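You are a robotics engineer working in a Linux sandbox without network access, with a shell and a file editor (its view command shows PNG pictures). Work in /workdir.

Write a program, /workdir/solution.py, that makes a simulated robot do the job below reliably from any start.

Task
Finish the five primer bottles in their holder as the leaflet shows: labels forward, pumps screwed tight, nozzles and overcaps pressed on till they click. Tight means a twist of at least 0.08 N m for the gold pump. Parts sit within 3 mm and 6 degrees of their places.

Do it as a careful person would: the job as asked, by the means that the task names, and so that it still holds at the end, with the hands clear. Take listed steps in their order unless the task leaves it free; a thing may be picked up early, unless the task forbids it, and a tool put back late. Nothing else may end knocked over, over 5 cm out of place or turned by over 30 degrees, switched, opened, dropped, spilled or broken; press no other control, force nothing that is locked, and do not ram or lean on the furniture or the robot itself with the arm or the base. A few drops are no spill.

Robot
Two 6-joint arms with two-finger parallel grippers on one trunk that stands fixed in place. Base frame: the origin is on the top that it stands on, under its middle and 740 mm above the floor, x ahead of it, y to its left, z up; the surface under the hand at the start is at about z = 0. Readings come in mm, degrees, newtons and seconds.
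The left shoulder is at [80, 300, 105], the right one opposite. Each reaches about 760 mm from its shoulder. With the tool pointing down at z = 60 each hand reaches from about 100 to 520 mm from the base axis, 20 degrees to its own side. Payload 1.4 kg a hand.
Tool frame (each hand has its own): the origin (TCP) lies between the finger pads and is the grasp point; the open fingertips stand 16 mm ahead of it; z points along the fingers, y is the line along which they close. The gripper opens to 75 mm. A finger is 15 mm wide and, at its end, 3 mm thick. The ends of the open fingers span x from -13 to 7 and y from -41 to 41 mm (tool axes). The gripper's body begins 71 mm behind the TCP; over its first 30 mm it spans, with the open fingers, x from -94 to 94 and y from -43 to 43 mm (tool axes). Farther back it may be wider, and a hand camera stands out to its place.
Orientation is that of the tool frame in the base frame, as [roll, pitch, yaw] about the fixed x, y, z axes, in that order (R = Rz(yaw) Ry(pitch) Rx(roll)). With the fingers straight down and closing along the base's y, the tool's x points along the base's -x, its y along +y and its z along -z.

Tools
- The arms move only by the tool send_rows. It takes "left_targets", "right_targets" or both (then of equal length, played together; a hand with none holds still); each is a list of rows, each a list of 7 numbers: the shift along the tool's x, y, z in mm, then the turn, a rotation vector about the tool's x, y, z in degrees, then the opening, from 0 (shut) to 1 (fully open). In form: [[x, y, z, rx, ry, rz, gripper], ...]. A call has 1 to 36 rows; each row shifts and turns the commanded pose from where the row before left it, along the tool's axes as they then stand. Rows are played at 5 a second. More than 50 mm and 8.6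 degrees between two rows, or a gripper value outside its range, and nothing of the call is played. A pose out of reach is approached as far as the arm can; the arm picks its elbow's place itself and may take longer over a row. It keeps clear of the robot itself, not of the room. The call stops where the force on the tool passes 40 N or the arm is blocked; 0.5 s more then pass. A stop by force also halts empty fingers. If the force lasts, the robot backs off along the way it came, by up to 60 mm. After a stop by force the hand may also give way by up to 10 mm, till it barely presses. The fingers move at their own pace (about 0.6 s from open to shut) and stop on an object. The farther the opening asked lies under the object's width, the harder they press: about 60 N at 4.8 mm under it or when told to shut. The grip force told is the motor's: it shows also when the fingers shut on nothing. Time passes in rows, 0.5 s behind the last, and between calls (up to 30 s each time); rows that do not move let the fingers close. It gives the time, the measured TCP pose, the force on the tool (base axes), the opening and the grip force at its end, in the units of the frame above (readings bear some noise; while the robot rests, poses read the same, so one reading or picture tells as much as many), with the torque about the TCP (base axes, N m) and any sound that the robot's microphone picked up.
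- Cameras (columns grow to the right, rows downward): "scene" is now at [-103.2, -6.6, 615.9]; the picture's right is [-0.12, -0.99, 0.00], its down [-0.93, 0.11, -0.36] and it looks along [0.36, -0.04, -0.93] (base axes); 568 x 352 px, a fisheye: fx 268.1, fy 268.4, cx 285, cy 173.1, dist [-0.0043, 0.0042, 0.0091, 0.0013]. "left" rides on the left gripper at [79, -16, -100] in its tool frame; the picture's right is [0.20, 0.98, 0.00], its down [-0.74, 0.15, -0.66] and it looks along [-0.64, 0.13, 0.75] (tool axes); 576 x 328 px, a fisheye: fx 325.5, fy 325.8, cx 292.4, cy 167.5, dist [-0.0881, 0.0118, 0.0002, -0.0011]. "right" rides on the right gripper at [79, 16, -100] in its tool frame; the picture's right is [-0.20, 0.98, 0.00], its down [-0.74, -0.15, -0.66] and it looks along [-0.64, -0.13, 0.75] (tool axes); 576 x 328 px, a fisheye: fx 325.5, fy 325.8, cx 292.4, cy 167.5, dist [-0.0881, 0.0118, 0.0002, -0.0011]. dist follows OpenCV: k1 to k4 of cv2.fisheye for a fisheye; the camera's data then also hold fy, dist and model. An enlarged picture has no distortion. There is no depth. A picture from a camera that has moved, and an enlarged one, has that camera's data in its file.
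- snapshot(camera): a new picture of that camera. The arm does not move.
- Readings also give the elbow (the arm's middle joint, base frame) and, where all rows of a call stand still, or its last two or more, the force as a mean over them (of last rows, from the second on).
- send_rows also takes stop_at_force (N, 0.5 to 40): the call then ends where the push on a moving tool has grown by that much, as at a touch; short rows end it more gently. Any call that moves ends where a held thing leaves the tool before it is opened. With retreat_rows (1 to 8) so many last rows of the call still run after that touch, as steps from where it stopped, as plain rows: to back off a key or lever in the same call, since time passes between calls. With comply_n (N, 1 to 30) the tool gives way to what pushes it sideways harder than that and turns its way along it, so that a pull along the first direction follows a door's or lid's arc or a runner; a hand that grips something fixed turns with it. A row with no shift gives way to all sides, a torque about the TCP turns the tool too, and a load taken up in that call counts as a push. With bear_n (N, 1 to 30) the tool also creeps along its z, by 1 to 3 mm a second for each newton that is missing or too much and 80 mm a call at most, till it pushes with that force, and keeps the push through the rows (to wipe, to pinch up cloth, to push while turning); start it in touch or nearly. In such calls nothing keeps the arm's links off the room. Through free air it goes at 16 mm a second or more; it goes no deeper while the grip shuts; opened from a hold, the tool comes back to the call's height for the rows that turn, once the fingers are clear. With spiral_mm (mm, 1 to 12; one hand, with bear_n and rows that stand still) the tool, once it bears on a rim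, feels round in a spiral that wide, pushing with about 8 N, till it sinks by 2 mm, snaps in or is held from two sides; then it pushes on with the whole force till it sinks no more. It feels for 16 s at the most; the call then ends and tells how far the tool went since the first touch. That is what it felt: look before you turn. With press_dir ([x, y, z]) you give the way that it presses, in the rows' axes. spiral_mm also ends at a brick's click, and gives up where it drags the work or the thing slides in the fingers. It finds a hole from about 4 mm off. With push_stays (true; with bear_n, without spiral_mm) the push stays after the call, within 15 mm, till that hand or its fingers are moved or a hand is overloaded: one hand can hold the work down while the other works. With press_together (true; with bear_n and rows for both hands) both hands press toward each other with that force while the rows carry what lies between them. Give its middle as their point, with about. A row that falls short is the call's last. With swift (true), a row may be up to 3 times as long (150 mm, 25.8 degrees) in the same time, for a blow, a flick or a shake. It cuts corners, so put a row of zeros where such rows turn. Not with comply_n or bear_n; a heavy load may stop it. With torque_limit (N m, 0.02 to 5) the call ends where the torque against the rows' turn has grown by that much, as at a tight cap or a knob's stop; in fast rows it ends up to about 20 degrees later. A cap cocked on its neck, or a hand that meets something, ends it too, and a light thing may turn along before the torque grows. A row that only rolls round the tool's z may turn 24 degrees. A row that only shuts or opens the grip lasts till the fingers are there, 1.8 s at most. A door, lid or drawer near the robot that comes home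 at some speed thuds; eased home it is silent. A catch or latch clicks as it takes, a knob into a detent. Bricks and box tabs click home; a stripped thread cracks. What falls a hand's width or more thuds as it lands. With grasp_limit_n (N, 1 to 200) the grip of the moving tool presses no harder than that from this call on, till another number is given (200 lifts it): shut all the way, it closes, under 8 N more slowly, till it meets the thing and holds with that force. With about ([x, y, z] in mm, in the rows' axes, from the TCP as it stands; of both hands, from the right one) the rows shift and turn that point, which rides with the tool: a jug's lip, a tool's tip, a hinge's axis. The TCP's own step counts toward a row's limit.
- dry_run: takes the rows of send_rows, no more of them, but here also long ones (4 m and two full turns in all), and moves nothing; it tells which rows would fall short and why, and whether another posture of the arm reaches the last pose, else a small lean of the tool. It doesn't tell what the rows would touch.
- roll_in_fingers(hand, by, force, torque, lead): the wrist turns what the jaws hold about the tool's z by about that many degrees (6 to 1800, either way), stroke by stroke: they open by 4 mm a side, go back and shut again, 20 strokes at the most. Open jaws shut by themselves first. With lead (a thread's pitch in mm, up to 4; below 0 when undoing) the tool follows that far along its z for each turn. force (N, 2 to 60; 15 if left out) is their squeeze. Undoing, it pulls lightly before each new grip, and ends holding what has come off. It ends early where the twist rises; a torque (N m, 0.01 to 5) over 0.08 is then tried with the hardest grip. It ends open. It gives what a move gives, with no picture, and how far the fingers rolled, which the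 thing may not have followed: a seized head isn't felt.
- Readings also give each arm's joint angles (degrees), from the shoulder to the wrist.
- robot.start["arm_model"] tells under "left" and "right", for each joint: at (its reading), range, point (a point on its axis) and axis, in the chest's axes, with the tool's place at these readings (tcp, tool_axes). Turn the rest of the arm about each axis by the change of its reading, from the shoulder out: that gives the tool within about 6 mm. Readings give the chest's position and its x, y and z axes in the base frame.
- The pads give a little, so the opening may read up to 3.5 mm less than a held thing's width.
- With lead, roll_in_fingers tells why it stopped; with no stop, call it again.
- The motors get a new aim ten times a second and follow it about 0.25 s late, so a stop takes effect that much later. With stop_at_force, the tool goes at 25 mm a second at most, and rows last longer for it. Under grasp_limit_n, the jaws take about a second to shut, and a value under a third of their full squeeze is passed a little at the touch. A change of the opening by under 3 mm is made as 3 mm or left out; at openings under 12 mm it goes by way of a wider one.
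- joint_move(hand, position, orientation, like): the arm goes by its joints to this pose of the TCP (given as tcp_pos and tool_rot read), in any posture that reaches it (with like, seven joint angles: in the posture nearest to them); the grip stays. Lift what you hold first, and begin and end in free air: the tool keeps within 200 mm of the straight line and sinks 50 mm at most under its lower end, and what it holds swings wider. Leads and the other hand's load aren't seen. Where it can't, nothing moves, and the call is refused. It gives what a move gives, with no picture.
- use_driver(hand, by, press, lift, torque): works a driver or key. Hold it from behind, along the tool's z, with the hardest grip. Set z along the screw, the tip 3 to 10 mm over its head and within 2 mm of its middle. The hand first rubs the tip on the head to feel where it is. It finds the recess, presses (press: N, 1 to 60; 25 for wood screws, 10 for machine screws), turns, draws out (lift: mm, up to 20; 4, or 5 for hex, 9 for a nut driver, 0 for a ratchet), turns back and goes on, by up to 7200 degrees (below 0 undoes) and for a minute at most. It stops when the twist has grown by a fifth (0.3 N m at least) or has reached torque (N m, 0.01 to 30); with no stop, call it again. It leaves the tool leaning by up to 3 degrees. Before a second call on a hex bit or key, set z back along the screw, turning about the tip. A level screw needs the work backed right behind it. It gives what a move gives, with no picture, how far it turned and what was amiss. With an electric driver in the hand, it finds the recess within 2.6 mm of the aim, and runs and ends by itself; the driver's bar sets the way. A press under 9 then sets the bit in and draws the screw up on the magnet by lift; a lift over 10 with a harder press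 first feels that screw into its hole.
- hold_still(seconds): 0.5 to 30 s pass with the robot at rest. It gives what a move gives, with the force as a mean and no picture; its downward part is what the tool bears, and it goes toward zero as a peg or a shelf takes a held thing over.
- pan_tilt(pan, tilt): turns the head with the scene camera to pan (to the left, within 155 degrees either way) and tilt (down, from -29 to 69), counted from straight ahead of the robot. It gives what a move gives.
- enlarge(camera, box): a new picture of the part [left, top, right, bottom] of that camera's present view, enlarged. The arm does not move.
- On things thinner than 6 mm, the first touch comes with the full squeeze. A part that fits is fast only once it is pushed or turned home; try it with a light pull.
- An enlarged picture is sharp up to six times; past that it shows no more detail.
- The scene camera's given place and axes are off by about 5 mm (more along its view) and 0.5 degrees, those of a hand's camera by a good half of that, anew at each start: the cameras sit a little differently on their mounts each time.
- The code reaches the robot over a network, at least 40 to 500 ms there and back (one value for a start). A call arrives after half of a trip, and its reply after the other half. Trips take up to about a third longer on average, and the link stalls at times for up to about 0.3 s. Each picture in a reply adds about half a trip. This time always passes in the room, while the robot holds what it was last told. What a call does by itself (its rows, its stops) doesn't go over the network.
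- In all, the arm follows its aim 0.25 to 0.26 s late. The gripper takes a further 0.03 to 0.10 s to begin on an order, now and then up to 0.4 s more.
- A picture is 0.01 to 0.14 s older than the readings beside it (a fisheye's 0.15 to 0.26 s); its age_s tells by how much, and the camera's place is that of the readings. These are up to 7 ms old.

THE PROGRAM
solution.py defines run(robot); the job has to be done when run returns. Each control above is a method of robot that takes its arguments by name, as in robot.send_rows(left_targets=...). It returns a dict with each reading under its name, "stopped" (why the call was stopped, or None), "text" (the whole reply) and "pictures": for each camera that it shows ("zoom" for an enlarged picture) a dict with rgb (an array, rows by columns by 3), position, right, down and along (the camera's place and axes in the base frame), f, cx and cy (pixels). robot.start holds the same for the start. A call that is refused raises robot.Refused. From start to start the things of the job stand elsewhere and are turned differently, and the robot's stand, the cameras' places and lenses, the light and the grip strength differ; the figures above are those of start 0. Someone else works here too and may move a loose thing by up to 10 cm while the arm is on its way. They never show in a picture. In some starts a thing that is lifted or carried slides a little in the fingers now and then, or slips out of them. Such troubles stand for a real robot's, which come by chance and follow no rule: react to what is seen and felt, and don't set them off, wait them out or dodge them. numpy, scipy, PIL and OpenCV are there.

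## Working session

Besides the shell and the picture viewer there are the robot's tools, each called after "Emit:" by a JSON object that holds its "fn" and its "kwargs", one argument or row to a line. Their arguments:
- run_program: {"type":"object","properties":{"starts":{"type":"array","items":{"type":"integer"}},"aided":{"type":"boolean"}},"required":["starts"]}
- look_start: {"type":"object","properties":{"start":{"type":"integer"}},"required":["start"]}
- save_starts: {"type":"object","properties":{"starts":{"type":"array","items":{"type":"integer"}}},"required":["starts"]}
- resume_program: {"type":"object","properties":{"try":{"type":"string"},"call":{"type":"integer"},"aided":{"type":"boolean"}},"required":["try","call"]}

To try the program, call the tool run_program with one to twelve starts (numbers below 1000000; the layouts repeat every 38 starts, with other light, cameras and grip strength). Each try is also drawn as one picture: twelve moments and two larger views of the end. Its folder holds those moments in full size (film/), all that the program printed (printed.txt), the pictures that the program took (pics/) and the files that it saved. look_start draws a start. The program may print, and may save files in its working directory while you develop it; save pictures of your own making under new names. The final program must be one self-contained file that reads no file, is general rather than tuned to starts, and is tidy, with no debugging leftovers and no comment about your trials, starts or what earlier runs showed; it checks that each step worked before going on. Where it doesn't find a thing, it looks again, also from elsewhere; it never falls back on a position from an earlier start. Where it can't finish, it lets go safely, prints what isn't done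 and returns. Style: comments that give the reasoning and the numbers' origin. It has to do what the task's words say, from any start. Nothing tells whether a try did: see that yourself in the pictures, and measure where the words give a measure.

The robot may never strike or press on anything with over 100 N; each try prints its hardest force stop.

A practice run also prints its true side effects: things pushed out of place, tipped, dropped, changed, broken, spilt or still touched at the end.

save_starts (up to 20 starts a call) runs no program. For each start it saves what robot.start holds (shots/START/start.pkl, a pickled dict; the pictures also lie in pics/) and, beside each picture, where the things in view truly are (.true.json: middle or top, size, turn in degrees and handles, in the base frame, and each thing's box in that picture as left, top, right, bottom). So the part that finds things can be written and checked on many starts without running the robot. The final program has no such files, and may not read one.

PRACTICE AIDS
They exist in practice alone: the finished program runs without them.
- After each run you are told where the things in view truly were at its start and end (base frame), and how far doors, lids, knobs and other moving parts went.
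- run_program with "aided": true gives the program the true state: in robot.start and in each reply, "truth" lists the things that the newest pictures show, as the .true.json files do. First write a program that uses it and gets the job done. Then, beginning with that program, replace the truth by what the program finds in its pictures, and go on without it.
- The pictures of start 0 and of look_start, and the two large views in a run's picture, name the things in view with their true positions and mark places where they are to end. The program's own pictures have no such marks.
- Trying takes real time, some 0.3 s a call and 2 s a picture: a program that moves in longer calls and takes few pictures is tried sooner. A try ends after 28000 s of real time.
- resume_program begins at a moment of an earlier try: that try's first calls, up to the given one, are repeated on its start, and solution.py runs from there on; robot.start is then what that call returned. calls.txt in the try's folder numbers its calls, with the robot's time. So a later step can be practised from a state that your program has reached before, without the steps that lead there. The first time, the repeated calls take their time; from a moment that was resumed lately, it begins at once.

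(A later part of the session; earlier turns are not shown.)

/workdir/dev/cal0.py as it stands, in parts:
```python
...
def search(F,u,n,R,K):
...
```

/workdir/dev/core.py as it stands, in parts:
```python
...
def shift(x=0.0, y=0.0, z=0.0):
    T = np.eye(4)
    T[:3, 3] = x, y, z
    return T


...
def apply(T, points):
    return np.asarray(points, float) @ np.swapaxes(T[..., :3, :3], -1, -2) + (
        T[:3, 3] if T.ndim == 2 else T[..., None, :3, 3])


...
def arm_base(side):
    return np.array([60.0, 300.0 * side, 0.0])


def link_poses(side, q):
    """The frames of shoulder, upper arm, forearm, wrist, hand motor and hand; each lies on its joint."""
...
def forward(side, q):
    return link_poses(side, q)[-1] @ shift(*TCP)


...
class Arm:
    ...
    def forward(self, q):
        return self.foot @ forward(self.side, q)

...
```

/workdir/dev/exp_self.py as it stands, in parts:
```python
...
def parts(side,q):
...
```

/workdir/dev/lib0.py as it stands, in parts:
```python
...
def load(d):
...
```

Emit:
{"fn": "run_program", "kwargs": {
  "starts": [0,1,3]
}}

```text
start 0: the program ran to its end; ended at 143 s after 333 calls; force stops 0; side effects: none; picture: runs/027_start0/film.png
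truly, at the start (base frame, mm): green primer bottle middle [292.0, 362.0, 38.0], turned 12.0 degrees; yellow primer bottle middle [423.0, 209.0, 38.0], turned 169.0 degrees; orange primer bottle middle [285.0, 285.0, 38.0], turned 2.0 degrees; pink primer bottle middle [209.0, 177.0, 38.0], turned -145.0 degrees; purple primer bottle middle [417.0, -66.0, 38.0], turned 22.0 degrees; gold pump middle [429.0, -19.0, 13.0], turned 13.0 degrees; white nozzle middle [213.0, 310.0, 7.0], turned -11.0 degrees; round overcap middle [145.0, -9.0, 15.0], turned -153.0 degrees; gold pump middle [483.0, -159.0, 12.0], turned 132.0 degrees; round overcap middle [172.0, -327.0, 15.0], turned -60.0 degrees; gold pump middle [150.0, -191.0, 12.0], turned 175.0 degrees; round overcap middle [317.0, -298.0, 15.0], turned -124.0 degrees; gold pump middle [529.0, -294.0, 12.0], turned -41.0 degrees; round overcap middle [238.0, -41.0, 15.0], turned -56.0 degrees; gold pump middle [240.0, -294.0, 12.0], turned -46.0 degrees; white nozzle middle [359.0, 227.0, 7.0], turned -113.0 degrees
truly, at the end (base frame, mm): green primer bottle middle [292.0, 362.0, 38.0], turned 12.0 degrees; yellow primer bottle middle [423.0, 209.0, 38.0], turned 169.0 degrees; orange primer bottle middle [285.0, 285.0, 38.0], turned 2.0 degrees; pink primer bottle middle [209.0, 177.0, 38.0], turned -145.0 degrees; purple primer bottle middle [417.0, -66.0, 38.0], turned 22.0 degrees; gold pump middle [429.0, -19.0, 13.0], turned 13.0 degrees; white nozzle middle [213.0, 310.0, 7.0], turned -11.0 degrees; round overcap middle [145.0, -9.0, 15.0], turned -153.0 degrees; gold pump middle [483.0, -159.0, 12.0], turned 132.0 degrees; round overcap middle [172.0, -327.0, 15.0], turned -60.0 degrees; gold pump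 middle [150.0, -191.0, 12.0], turned 175.0 degrees; round overcap middle [317.0, -298.0, 15.0], turned -124.0 degrees; gold pump middle [529.0, -294.0, 12.0], turned -41.0 degrees; round overcap middle [238.0, -41.0, 15.0], turned -56.0 degrees; gold pump middle [240.0, -294.0, 12.0], turned -46.0 degrees; white nozzle middle [359.0, 227.0, 7.0], turned -113.0 degrees
330 135.5432014465332

start 1: the program ran to its end; ended at 56 s after 333 calls; force stops 0; side effects: none; picture: runs/027_start1/film.png
truly, at the start (base frame, mm): green primer bottle middle [385.0, 267.0, 38.0], turned 159.0 degrees; yellow primer bottle middle [457.0, 328.0, 38.0], turned -82.0 degrees; orange primer bottle middle [425.0, 185.0, 38.0], turned -35.0 degrees; pink primer bottle middle [93.0, 152.0, 38.0], turned 128.0 degrees; purple primer bottle middle [476.0, 42.0, 38.0], turned 66.0 degrees; gold pump middle [454.0, -131.0, 12.0], turned 80.0 degrees; round overcap middle [308.0, -248.0, 15.0], turned 113.0 degrees; gold pump middle [260.0, -140.0, 13.0], turned -40.0 degrees; round overcap middle [250.0, -298.0, 15.0], turned 162.0 degrees; gold pump middle [530.0, -260.0, 12.0], turned 83.0 degrees; white nozzle middle [280.0, 313.0, 7.0], turned -40.0 degrees; round overcap middle [426.0, -77.0, 15.0], turned 116.0 degrees; gold pump middle [386.0, 83.0, 12.0], turned -161.0 degrees; round overcap middle [421.0, -6.0, 15.0], turned -169.0 degrees; gold pump middle [168.0, -94.0, 12.0], turned -75.0 degrees; white nozzle middle [370.0, 173.0, 7.0], turned 48.0 degrees
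truly, at the end (base frame, mm): green primer bottle middle [385.0, 267.0, 38.0], turned 159.0 degrees; yellow primer bottle middle [457.0, 328.0, 38.0], turned -82.0 degrees; orange primer bottle middle [425.0, 185.0, 38.0], turned -35.0 degrees; pink primer bottle middle [93.0, 152.0, 38.0], turned 128.0 degrees; purple primer bottle middle [476.0, 42.0, 38.0], turned 66.0 degrees; gold pump middle [454.0, -131.0, 12.0], turned 80.0 degrees; round overcap middle [308.0, -248.0, 15.0], turned 113.0 degrees; gold pump middle [260.0, -140.0, 13.0], turned -40.0 degrees; round overcap middle [250.0, -298.0, 15.0], turned 162.0 degrees; gold pump middle [530.0, -260.0, 12.0], turned 83.0 degrees; white nozzle middle [280.0, 313.0, 7.0], turned -40.0 degrees; round overcap middle [426.0, -77.0, 15.0], turned 116.0 degrees; gold pump middle [386.0, 83.0, 12.0], turned -161.0 degrees; round overcap middle [421.0, -6.0, 15.0], turned -169.0 degrees; gold pump middle [168.0, -94.0, 12.0], turned -75.0 degrees; white nozzle middle [370.0, 173.0, 7.0], turned 48.0 degrees
330 96.30806398391724

start 3: the program ran to its end; ended at 119 s after 333 calls; force stops 0; side effects: none; picture: runs/027_start3/film.png
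truly, at the start (base frame, mm): green primer bottle middle [353.0, 171.0, 38.0], turned -96.0 degrees; yellow primer bottle middle [298.0, 418.0, 38.0], turned 23.0 degrees; orange primer bottle middle [253.0, 286.0, 38.0], turned 59.0 degrees; pink primer bottle middle [385.0, 474.0, 38.0], turned 74.0 degrees; purple primer bottle middle [287.0, 349.0, 38.0], turned 24.0 degrees; gold pump middle [111.0, -159.0, 12.0], turned -149.0 degrees; white nozzle middle [442.0, 332.0, 7.0], turned -26.0 degrees; round overcap middle [136.0, -220.0, 15.0], turned 128.0 degrees; gold pump middle [411.0, 98.0, 12.0], turned -89.0 degrees; round overcap middle [533.0, -178.0, 15.0], turned 44.0 degrees; gold pump middle [169.0, -47.0, 12.0], turned 115.0 degrees; round overcap middle [361.0, -350.0, 15.0], turned -160.0 degrees; gold pump middle [506.0, -72.0, 13.0], turned 82.0 degrees; round overcap middle [447.0, -26.0, 15.0], turned -116.0 degrees; gold pump middle [434.0, -267.0, 13.0], turned 48.0 degrees; white nozzle middle [404.0, 146.0, 7.0], turned -177.0 degrees
truly, at the end (base frame, mm): green primer bottle middle [353.0, 171.0, 38.0], turned -96.0 degrees; yellow primer bottle middle [298.0, 418.0, 38.0], turned 23.0 degrees; orange primer bottle middle [253.0, 286.0, 38.0], turned 59.0 degrees; pink primer bottle middle [385.0, 474.0, 38.0], turned 74.0 degrees; purple primer bottle middle [287.0, 349.0, 38.0], turned 24.0 degrees; gold pump middle [111.0, -159.0, 12.0], turned -149.0 degrees; white nozzle middle [442.0, 332.0, 7.0], turned -26.0 degrees; round overcap middle [136.0, -220.0, 15.0], turned 128.0 degrees; gold pump middle [411.0, 98.0, 12.0], turned -89.0 degrees; round overcap middle [533.0, -178.0, 15.0], turned 44.0 degrees; gold pump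 middle [169.0, -47.0, 12.0], turned 115.0 degrees; round overcap middle [361.0, -350.0, 15.0], turned -160.0 degrees; gold pump middle [506.0, -72.0, 13.0], turned 82.0 degrees; round overcap middle [447.0, -26.0, 15.0], turned -116.0 degrees; gold pump middle [434.0, -267.0, 13.0], turned 48.0 degrees; white nozzle middle [404.0, 146.0, 7.0], turned -177.0 degrees
330 124.47029829025269
```

```bash
cd /workdir/dev; cat > t33.py <<'E'
from exp_self import *
R=sum((pickle.load(open(f'../runs/027_start{s}/self.pkl','rb')) for s in (0,1,3)),[])
B=[];free=[];why=collections.Counter()
for side,path,txt,oq in R:
    m=re.search(r'\(row (\d+): ([^;]*); short by ([\d.]+) mm and ([\d.]+)',txt)
    if not m: free.append((side,path[-1])); why[txt.split('\n')[0][:60]]+=1; continue
    k=int(m[1])-1; why[m[2]]+=1
    if k>=10 and 'meet' in m[2]:
        d=norm(forward(side,path[k])[:3,3]-forward(side,path[k-1])[:3,3]); B.append((side,path[k]+(path[k-1]-path[k])*min(float(m[3])/max(d,1e-6),1),m[2]))
print(why); print(R[0][2][:600])
S=collections.defaultdict(list)
for side,q,w in B:
    P={k:v for k,v in parts(side,q).items() if ('other' in k)==('other' in w)}; k=min(P,key=P.get); S[w[15:],k].append(P[k])
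for k,v in sorted(S.items()): print(k,len(v),np.percentile(v,[0,5,25,50,75,95,100]))
F=collections.defaultdict(list)
for side,q in free: P=parts(side,q); k=min(P,key=P.get); F[k].append(P[k])
print({k:(len(v),round(min(v))) for k,v in F.items()})
pickle.dump((B,free),open('selfb.pkl','wb'))
E
python t33.py
```

```text
Counter({"the arm would meet the robot's body": 421, 'every row is in reach': 323, 'the arm would meet the other arm': 246})
every row is in reach
('eet the other arm', '2-other1') 5 [10.1 10.3 11.  14.1 23.6 28.2 29.4]
('eet the other arm', '3-other0') 14 [-1.3 -0.2  5.2 13.9 17.9 36.1 50.8]
('eet the other arm', '3-other1') 4 [-5.9 -5.5 -3.8  3.9 11.3 12.2 12.4]
('eet the other arm', 'hand-other0') 65 [-11.   -3.8  -1.4   2.8   8.5  15.2  20.3]
('eet the other arm', 'hand-other1') 158 [-26.7 -12.5  -6.4  -1.6   3.8  27.1  43.1]
("eet the robot's body", '1-pole') 41 [47.6 48.8 58.1 70.  80.5 88.5 94. ]
("eet the robot's body", '2-pole') 23 [-22.1 -20.5 -12.7  -2.   28.4  42.7  48.1]
("eet the robot's body", '3-pole') 70 [-21.4 -16.4  -9.   -4.    1.4  14.7  48.7]
("eet the robot's body", 'hand-own0') 66 [-17.9 -11.7  -2.3   1.5   4.5  10.2  24.7]
("eet the robot's body", 'hand-own1') 90 [-22.4 -19.5  -6.7   1.7   6.9  21.   25.3]
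("eet the robot's body", 'hand-pole') 131 [-22.2 -17.3  -7.7   3.5  14.   29.9  60.8]
{'hand-own1': (67, -23), '3-pole': (69, -24), 'hand-other1': (31, -11), 'hand-own0': (46, -18), 'hand-pole': (43, -24), '2-pole': (31, -24), '3-other1': (23, -24), 'hand-other0': (12, -9), '3-other0': (1, -10)}
```

```bash
cd /workdir/dev; cat > t34.py <<'E'
from exp_self import *
B,free=pickle.load(open('selfb.pkl','rb')); n=0
for side,q,w in B:
    P={k:v for k,v in parts(side,q).items() if ('other' in k)==('other' in w)}; k=min(P,key=P.get)
    if P[k]>30:
        n+=1
        if n%3==0:
            fr=link_poses(side,q); m=(1,side,1); print(k,round(P[k]),'q',q.round(),'elbow',(fr[2][:3,3]*m).round(),'wrist',(fr[3][:3,3]*m).round(),'motor',(fr[4][:3,3]*m).round(),'tcp',(forward(side,q)[:3,3]*m).round())
print(n)
E
python t34.py
```

```text
1-pole 57 q [ 81.  53.  53.  24. 129.  31.] elbow [ 94.  71. 263.] wrist [ 132. -178.  253.] motor [ 140. -234.  206.] tcp [ 238. -307.   85.]
1-pole 50 q [ 83.  60.  44.  42. 145.  50.] elbow [ 92.  54. 239.] wrist [ 125. -196.  240.] motor [ 130. -237.  179.] tcp [ 251. -270.   61.]
1-pole 60 q [ 83.  48.  72.  11. 147.  37.] elbow [ 85.  86. 282.] wrist [ 113. -155.  213.] motor [ 120. -211.  165.] tcp [ 251. -259.   65.]
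1-pole 57 q [ 83.  49.  60.  34. 149.  54.] elbow [ 87.  83. 279.] wrist [ 118. -166.  255.] motor [ 124. -211.  196.] tcp [ 253. -245.   88.]
1-pole 57 q [ 81.  54.  45.  66. 101.  38.] elbow [ 96.  70. 261.] wrist [ 134. -178.  284.] motor [ 137. -198.  213.] tcp [ 145. -209.   41.]
1-pole 49 q [ 84.  53.  49.  58. 157.  69.] elbow [ 83.  69. 262.] wrist [ 108. -182.  269.] motor [ 110. -207.  200.] tcp [ 249. -214.   98.]
3-other0 51 q [  84.   47.   84.   29.  158. -109.] elbow [ 83.  89. 286.] wrist [ 108. -135.  171.] motor [ 111. -160.  101.] tcp [ 282. -163.   83.]
hand-pole 61 q [81. 49. 53. 57. 99. 26.] elbow [ 96.  83. 278.] wrist [ 137. -166.  283.] motor [ 141. -191.  214.] tcp [ 150. -210.   43.]
1-pole 88 q [ 68.  53.  60.  45.  48. 108.] elbow [148.  86. 263.] wrist [ 242. -144.  219.] motor [ 252. -169.  150.] tcp [ 139. -266.   65.]
1-pole 94 q [ 74.  32. 101. -13.  60. -20.] elbow [105. 145. 328.] wrist [166. -65. 201.] motor [ 184. -126.  163.] tcp [ 147. -250.   50.]
1-pole 81 q [65. 64. 49. 55. 33. 97.] elbow [168.  68. 223.] wrist [ 273. -158.  183.] motor [ 280. -173.  111.] tcp [ 139. -257.   59.]
1-pole 64 q [ 82.  46.  63.  46. 104.  27.] elbow [ 91.  92. 288.] wrist [ 128. -156.  266.] motor [ 133. -187.  199.] tcp [ 158. -220.   32.]
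hand-other1 43 q [79. 48. 45. 29. 99.  6.] elbow [102.  89. 283.] wrist [ 150. -153.  333.] motor [ 162. -216.  295.] tcp [ 207. -328.  172.]
hand-pole 38 q [82. 34. 78. 34. 98. 12.] elbow [ 83. 134. 324.] wrist [ 118. -113.  287.] motor [ 124. -154.  226.] tcp [ 144. -208.   64.]
1-pole 74 q [82. 41. 63. 48. 87. -6.] elbow [ 88. 110. 305.] wrist [ 125. -139.  307.] motor [ 130. -174.  242.] tcp [ 134. -216.   75.]
1-pole 70 q [ 81.  44.  57.  55.  73. -46.] elbow [ 93. 101. 296.] wrist [ 134. -148.  311.] motor [ 139. -179.  244.] tcp [ 130. -225.   78.]
1-pole 86 q [ 71.  45.  85.   4.  43. -36.] elbow [127. 105. 292.] wrist [ 201. -109.  181.] motor [ 218. -159.  130.] tcp [ 141. -259.   12.]
1-pole 70 q [ 83.  43.  85. -16. 134.  24.] elbow [ 86. 100. 297.] wrist [ 116. -127.  192.] motor [ 125. -195.  164.] tcp [ 242. -287.   77.]
1-pole 61 q [ 81.  49.  61.  26. 134.  39.] elbow [ 96.  84. 278.] wrist [ 137. -164.  251.] motor [ 145. -214.  198.] tcp [ 251. -269.   74.]
hand-pole 52 q [81. 53. 40. 69. 97. 20.] elbow [ 94.  72. 265.] wrist [ 131. -172.  314.] motor [ 135. -195.  244.] tcp [ 141. -207.   73.]
61
```

```bash
cd /workdir/dev; cat > t35.py <<'E'
from exp_self import *
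R=sum((pickle.load(open(f'../runs/027_start{s}/self.pkl','rb')) for s in (0,1,3)),[])
Bq=[];Fq=[]
for side,path,txt,oq in R:
    m=re.search(r'\(row (\d+): ([^;]*); short by ([\d.]+) mm and ([\d.]+)',txt)
    if not m: Fq+=[path[-1],path[-6]]; continue
    k=int(m[1])-1
    if k>=10:
        d=norm(forward(side,path[k])[:3,3]-forward(side,path[k-1])[:3,3]); Bq.append(path[k]+(path[k-1]-path[k])*min(float(m[3])/max(d,1e-6),1))
Q=np.array(Bq+Fq); nb=len(Bq); fr=list(link_poses(1,Q)); fr.append(fr[-1]@shift(*TCP)); ofr=link_poses(-1,PARKED)
def segd(a,b,c,d):
    u,v,w=b-a,d-c,a-c; A,Bb,C,D,E=[(x*y).sum(-1) for x,y in((u,u),(u,v),(v,v),(u,w),(v,w))]; A=A+1e-6;C=C+1e-6
    s=np.clip((Bb*E-C*D)/(A*C-Bb*Bb+1e-6),0,1); t=np.clip((Bb*s+E)/C,0,1); s=np.clip((Bb*t-D)/A,0,1); return norm(w+s[...,None]*u-t[...,None]*v,axis=-1)
# name: frame, a, b, r
CAP=dict(base=(-1,(0,0,0),(0,0,60),52),sh=(0,(20,0,60),(20,0,110),50),up=(1,(0,0,0),(0,0,264),45),fore=(2,(-60,0,50),(-60,0,245),42),wrist=(3,(0,0,0),(0,0,74),42),
  motor=(6,(-44,0,-165),(-44,0,-100),36),rail=(6,(-80,0,-80),(-8,0,-80),45),cam=(6,(20,-5,-118),(88,-18,-111),24),fing=(6,(-35,0,-50),(0,0,0),30),pole=(-2,(5,0,0),(-185,0,600),42))
x0=np.array([[*c[1],*c[2],c[3]] for c in CAP.values()],float); N=list(CAP)
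def model(x):
    X=x.reshape(-1,7); me={};ot={}
    for n,c in zip(N,X):
        k=CAP[n][0]; e=c[:6].reshape(2,3)
        if k==-2: ot[n]=(*e,c[6]); continue
        p=e+arm_base(1) if k==-1 else apply(fr[k],e); me[n]=(p[...,0,:],p[...,1,:],c[6])
        if k<3: p=e*(1,-1,1)+arm_base(-1) if k==-1 else apply(ofr[k],e*(1,-1,1)); ot['o'+n]=(*p,c[6])
    out={}
    for n in N[3:9]:
        for m,o in list(ot.items())+[(m,me[m]) for m in N[:3] if n not in('fore','wrist')]: out[n,m]=segd(*me[n][:2],*o[:2])-me[n][2]-o[2]
    return out
def res(x):
    g=np.min(list(model(x).values()),0); return np.r_[g[:nb],np.minimum(g[nb:],0),(x-x0.ravel())*.08]
r=least_squares(res,x0.ravel(),loss='soft_l1',f_scale=3,max_nfev=40,diff_step=None,x_scale=10)
X=r.x.reshape(-1,7)
for n,c in zip(N,X): print(n,c)
M=model(r.x); K=list(M); G=np.array(list(M.values())); g=G.min(0); print('boundary',np.percentile(g[:nb],[0,1,5,25,50,75,95,99,100]),'free',np.percentile(g[nb:],[0,1,5]))
S=collections.defaultdict(list)
for i in range(nb): S[K[G[:,i].argmin()]].append(g[i])
for k,v in S.items(): print(k,len(v),np.percentile(v,[0,25,50,75,100]))
pickle.dump((Q,nb),open('selfq.pkl','wb'))
E
time python t35.py
```

```text
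base [-7.   0.2  0.2 -5.4 -2.  60.3 41.8]
sh [ -0.1 -23.9  64.3  12.3  -5.9 108.1  56.5]
up [  7.5  -2.3   7.6   6.2  18.5 263.4  50.6]
fore [-62.4   3.7  49.4 -56.9  -2.5 245.   41. ]
wrist [ 42.9   0.2  -9.2 -71.2  12.9  57.8  39.6]
motor [ -40.5    0.5 -167.3  -44.2    0.9 -100.    30.8]
rail [-41.1 -20.8 -79.  -39.   22.1 -73.5  50.3]
cam [  18.6  -11.3 -113.    74.7  -16.6 -115.8   15.9]
fing [-34.9  -1.  -50.2 -10.   -9.1 -22.4  35.5]
pole [  30.9   -6.    18.6 -216.7   31.8  587.8   34.3]
boundary [-23.  -15.4 -10.3  -3.2   0.8   4.4  16.5  29.   55.5] free [-37.6 -12.1  -3.8]
('cam', 'sh') 13 [-2.8  1.   3.6  8.4 20. ]
('fing', 'pole') 28 [-23.   -1.6   2.9   7.2  23.8]
('rail', 'oup') 41 [-17.   -1.6   1.    4.9  10.6]
('fing', 'osh') 66 [-21.1  -2.1   0.9   3.9  31. ]
('wrist', 'pole') 43 [-7.3 -2.1  1.   3.9 19.7]
('rail', 'up') 108 [-14.9  -5.8   1.6   5.4  27.3]
('cam', 'pole') 20 [-9.8 -5.9 -3.6  2.4  9.1]
('fing', 'oup') 67 [-22.6  -4.1  -0.1   2.9  51.8]
('fing', 'up') 4 [-8.1 -5.1 -2.1  1.3  5.3]
('cam', 'osh') 23 [-15.2  -6.9   2.4   7.1  55.5]
('cam', 'up') 23 [-8.  -1.6  1.4  9.3 33.1]
('rail', 'pole') 90 [-13.8  -3.2   0.7   4.8  20.2]
('motor', 'pole') 18 [-8.1 -0.7  0.8  1.9  4.3]
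('wrist', 'oup') 41 [-11.5  -1.7  -0.1   1.6  22.1]
('rail', 'osh') 62 [-13.7  -4.2  -0.4   5.4  26. ]
('rail', 'sh') 7 [-13.8 -10.5  -7.6   5.9  17.1]
('wrist', 'osh') 6 [-3.3 -1.8 -0.5  1.9  5.5]
('cam', 'oup') 4 [-6.9 12.4 22.2 31.2 48.1]
('fore', 'pole') 3 [-1.7 -0.6  0.5  3.9  7.3]
real	0m48.199s
user	0m42.657s
sys	0m0.210s
```

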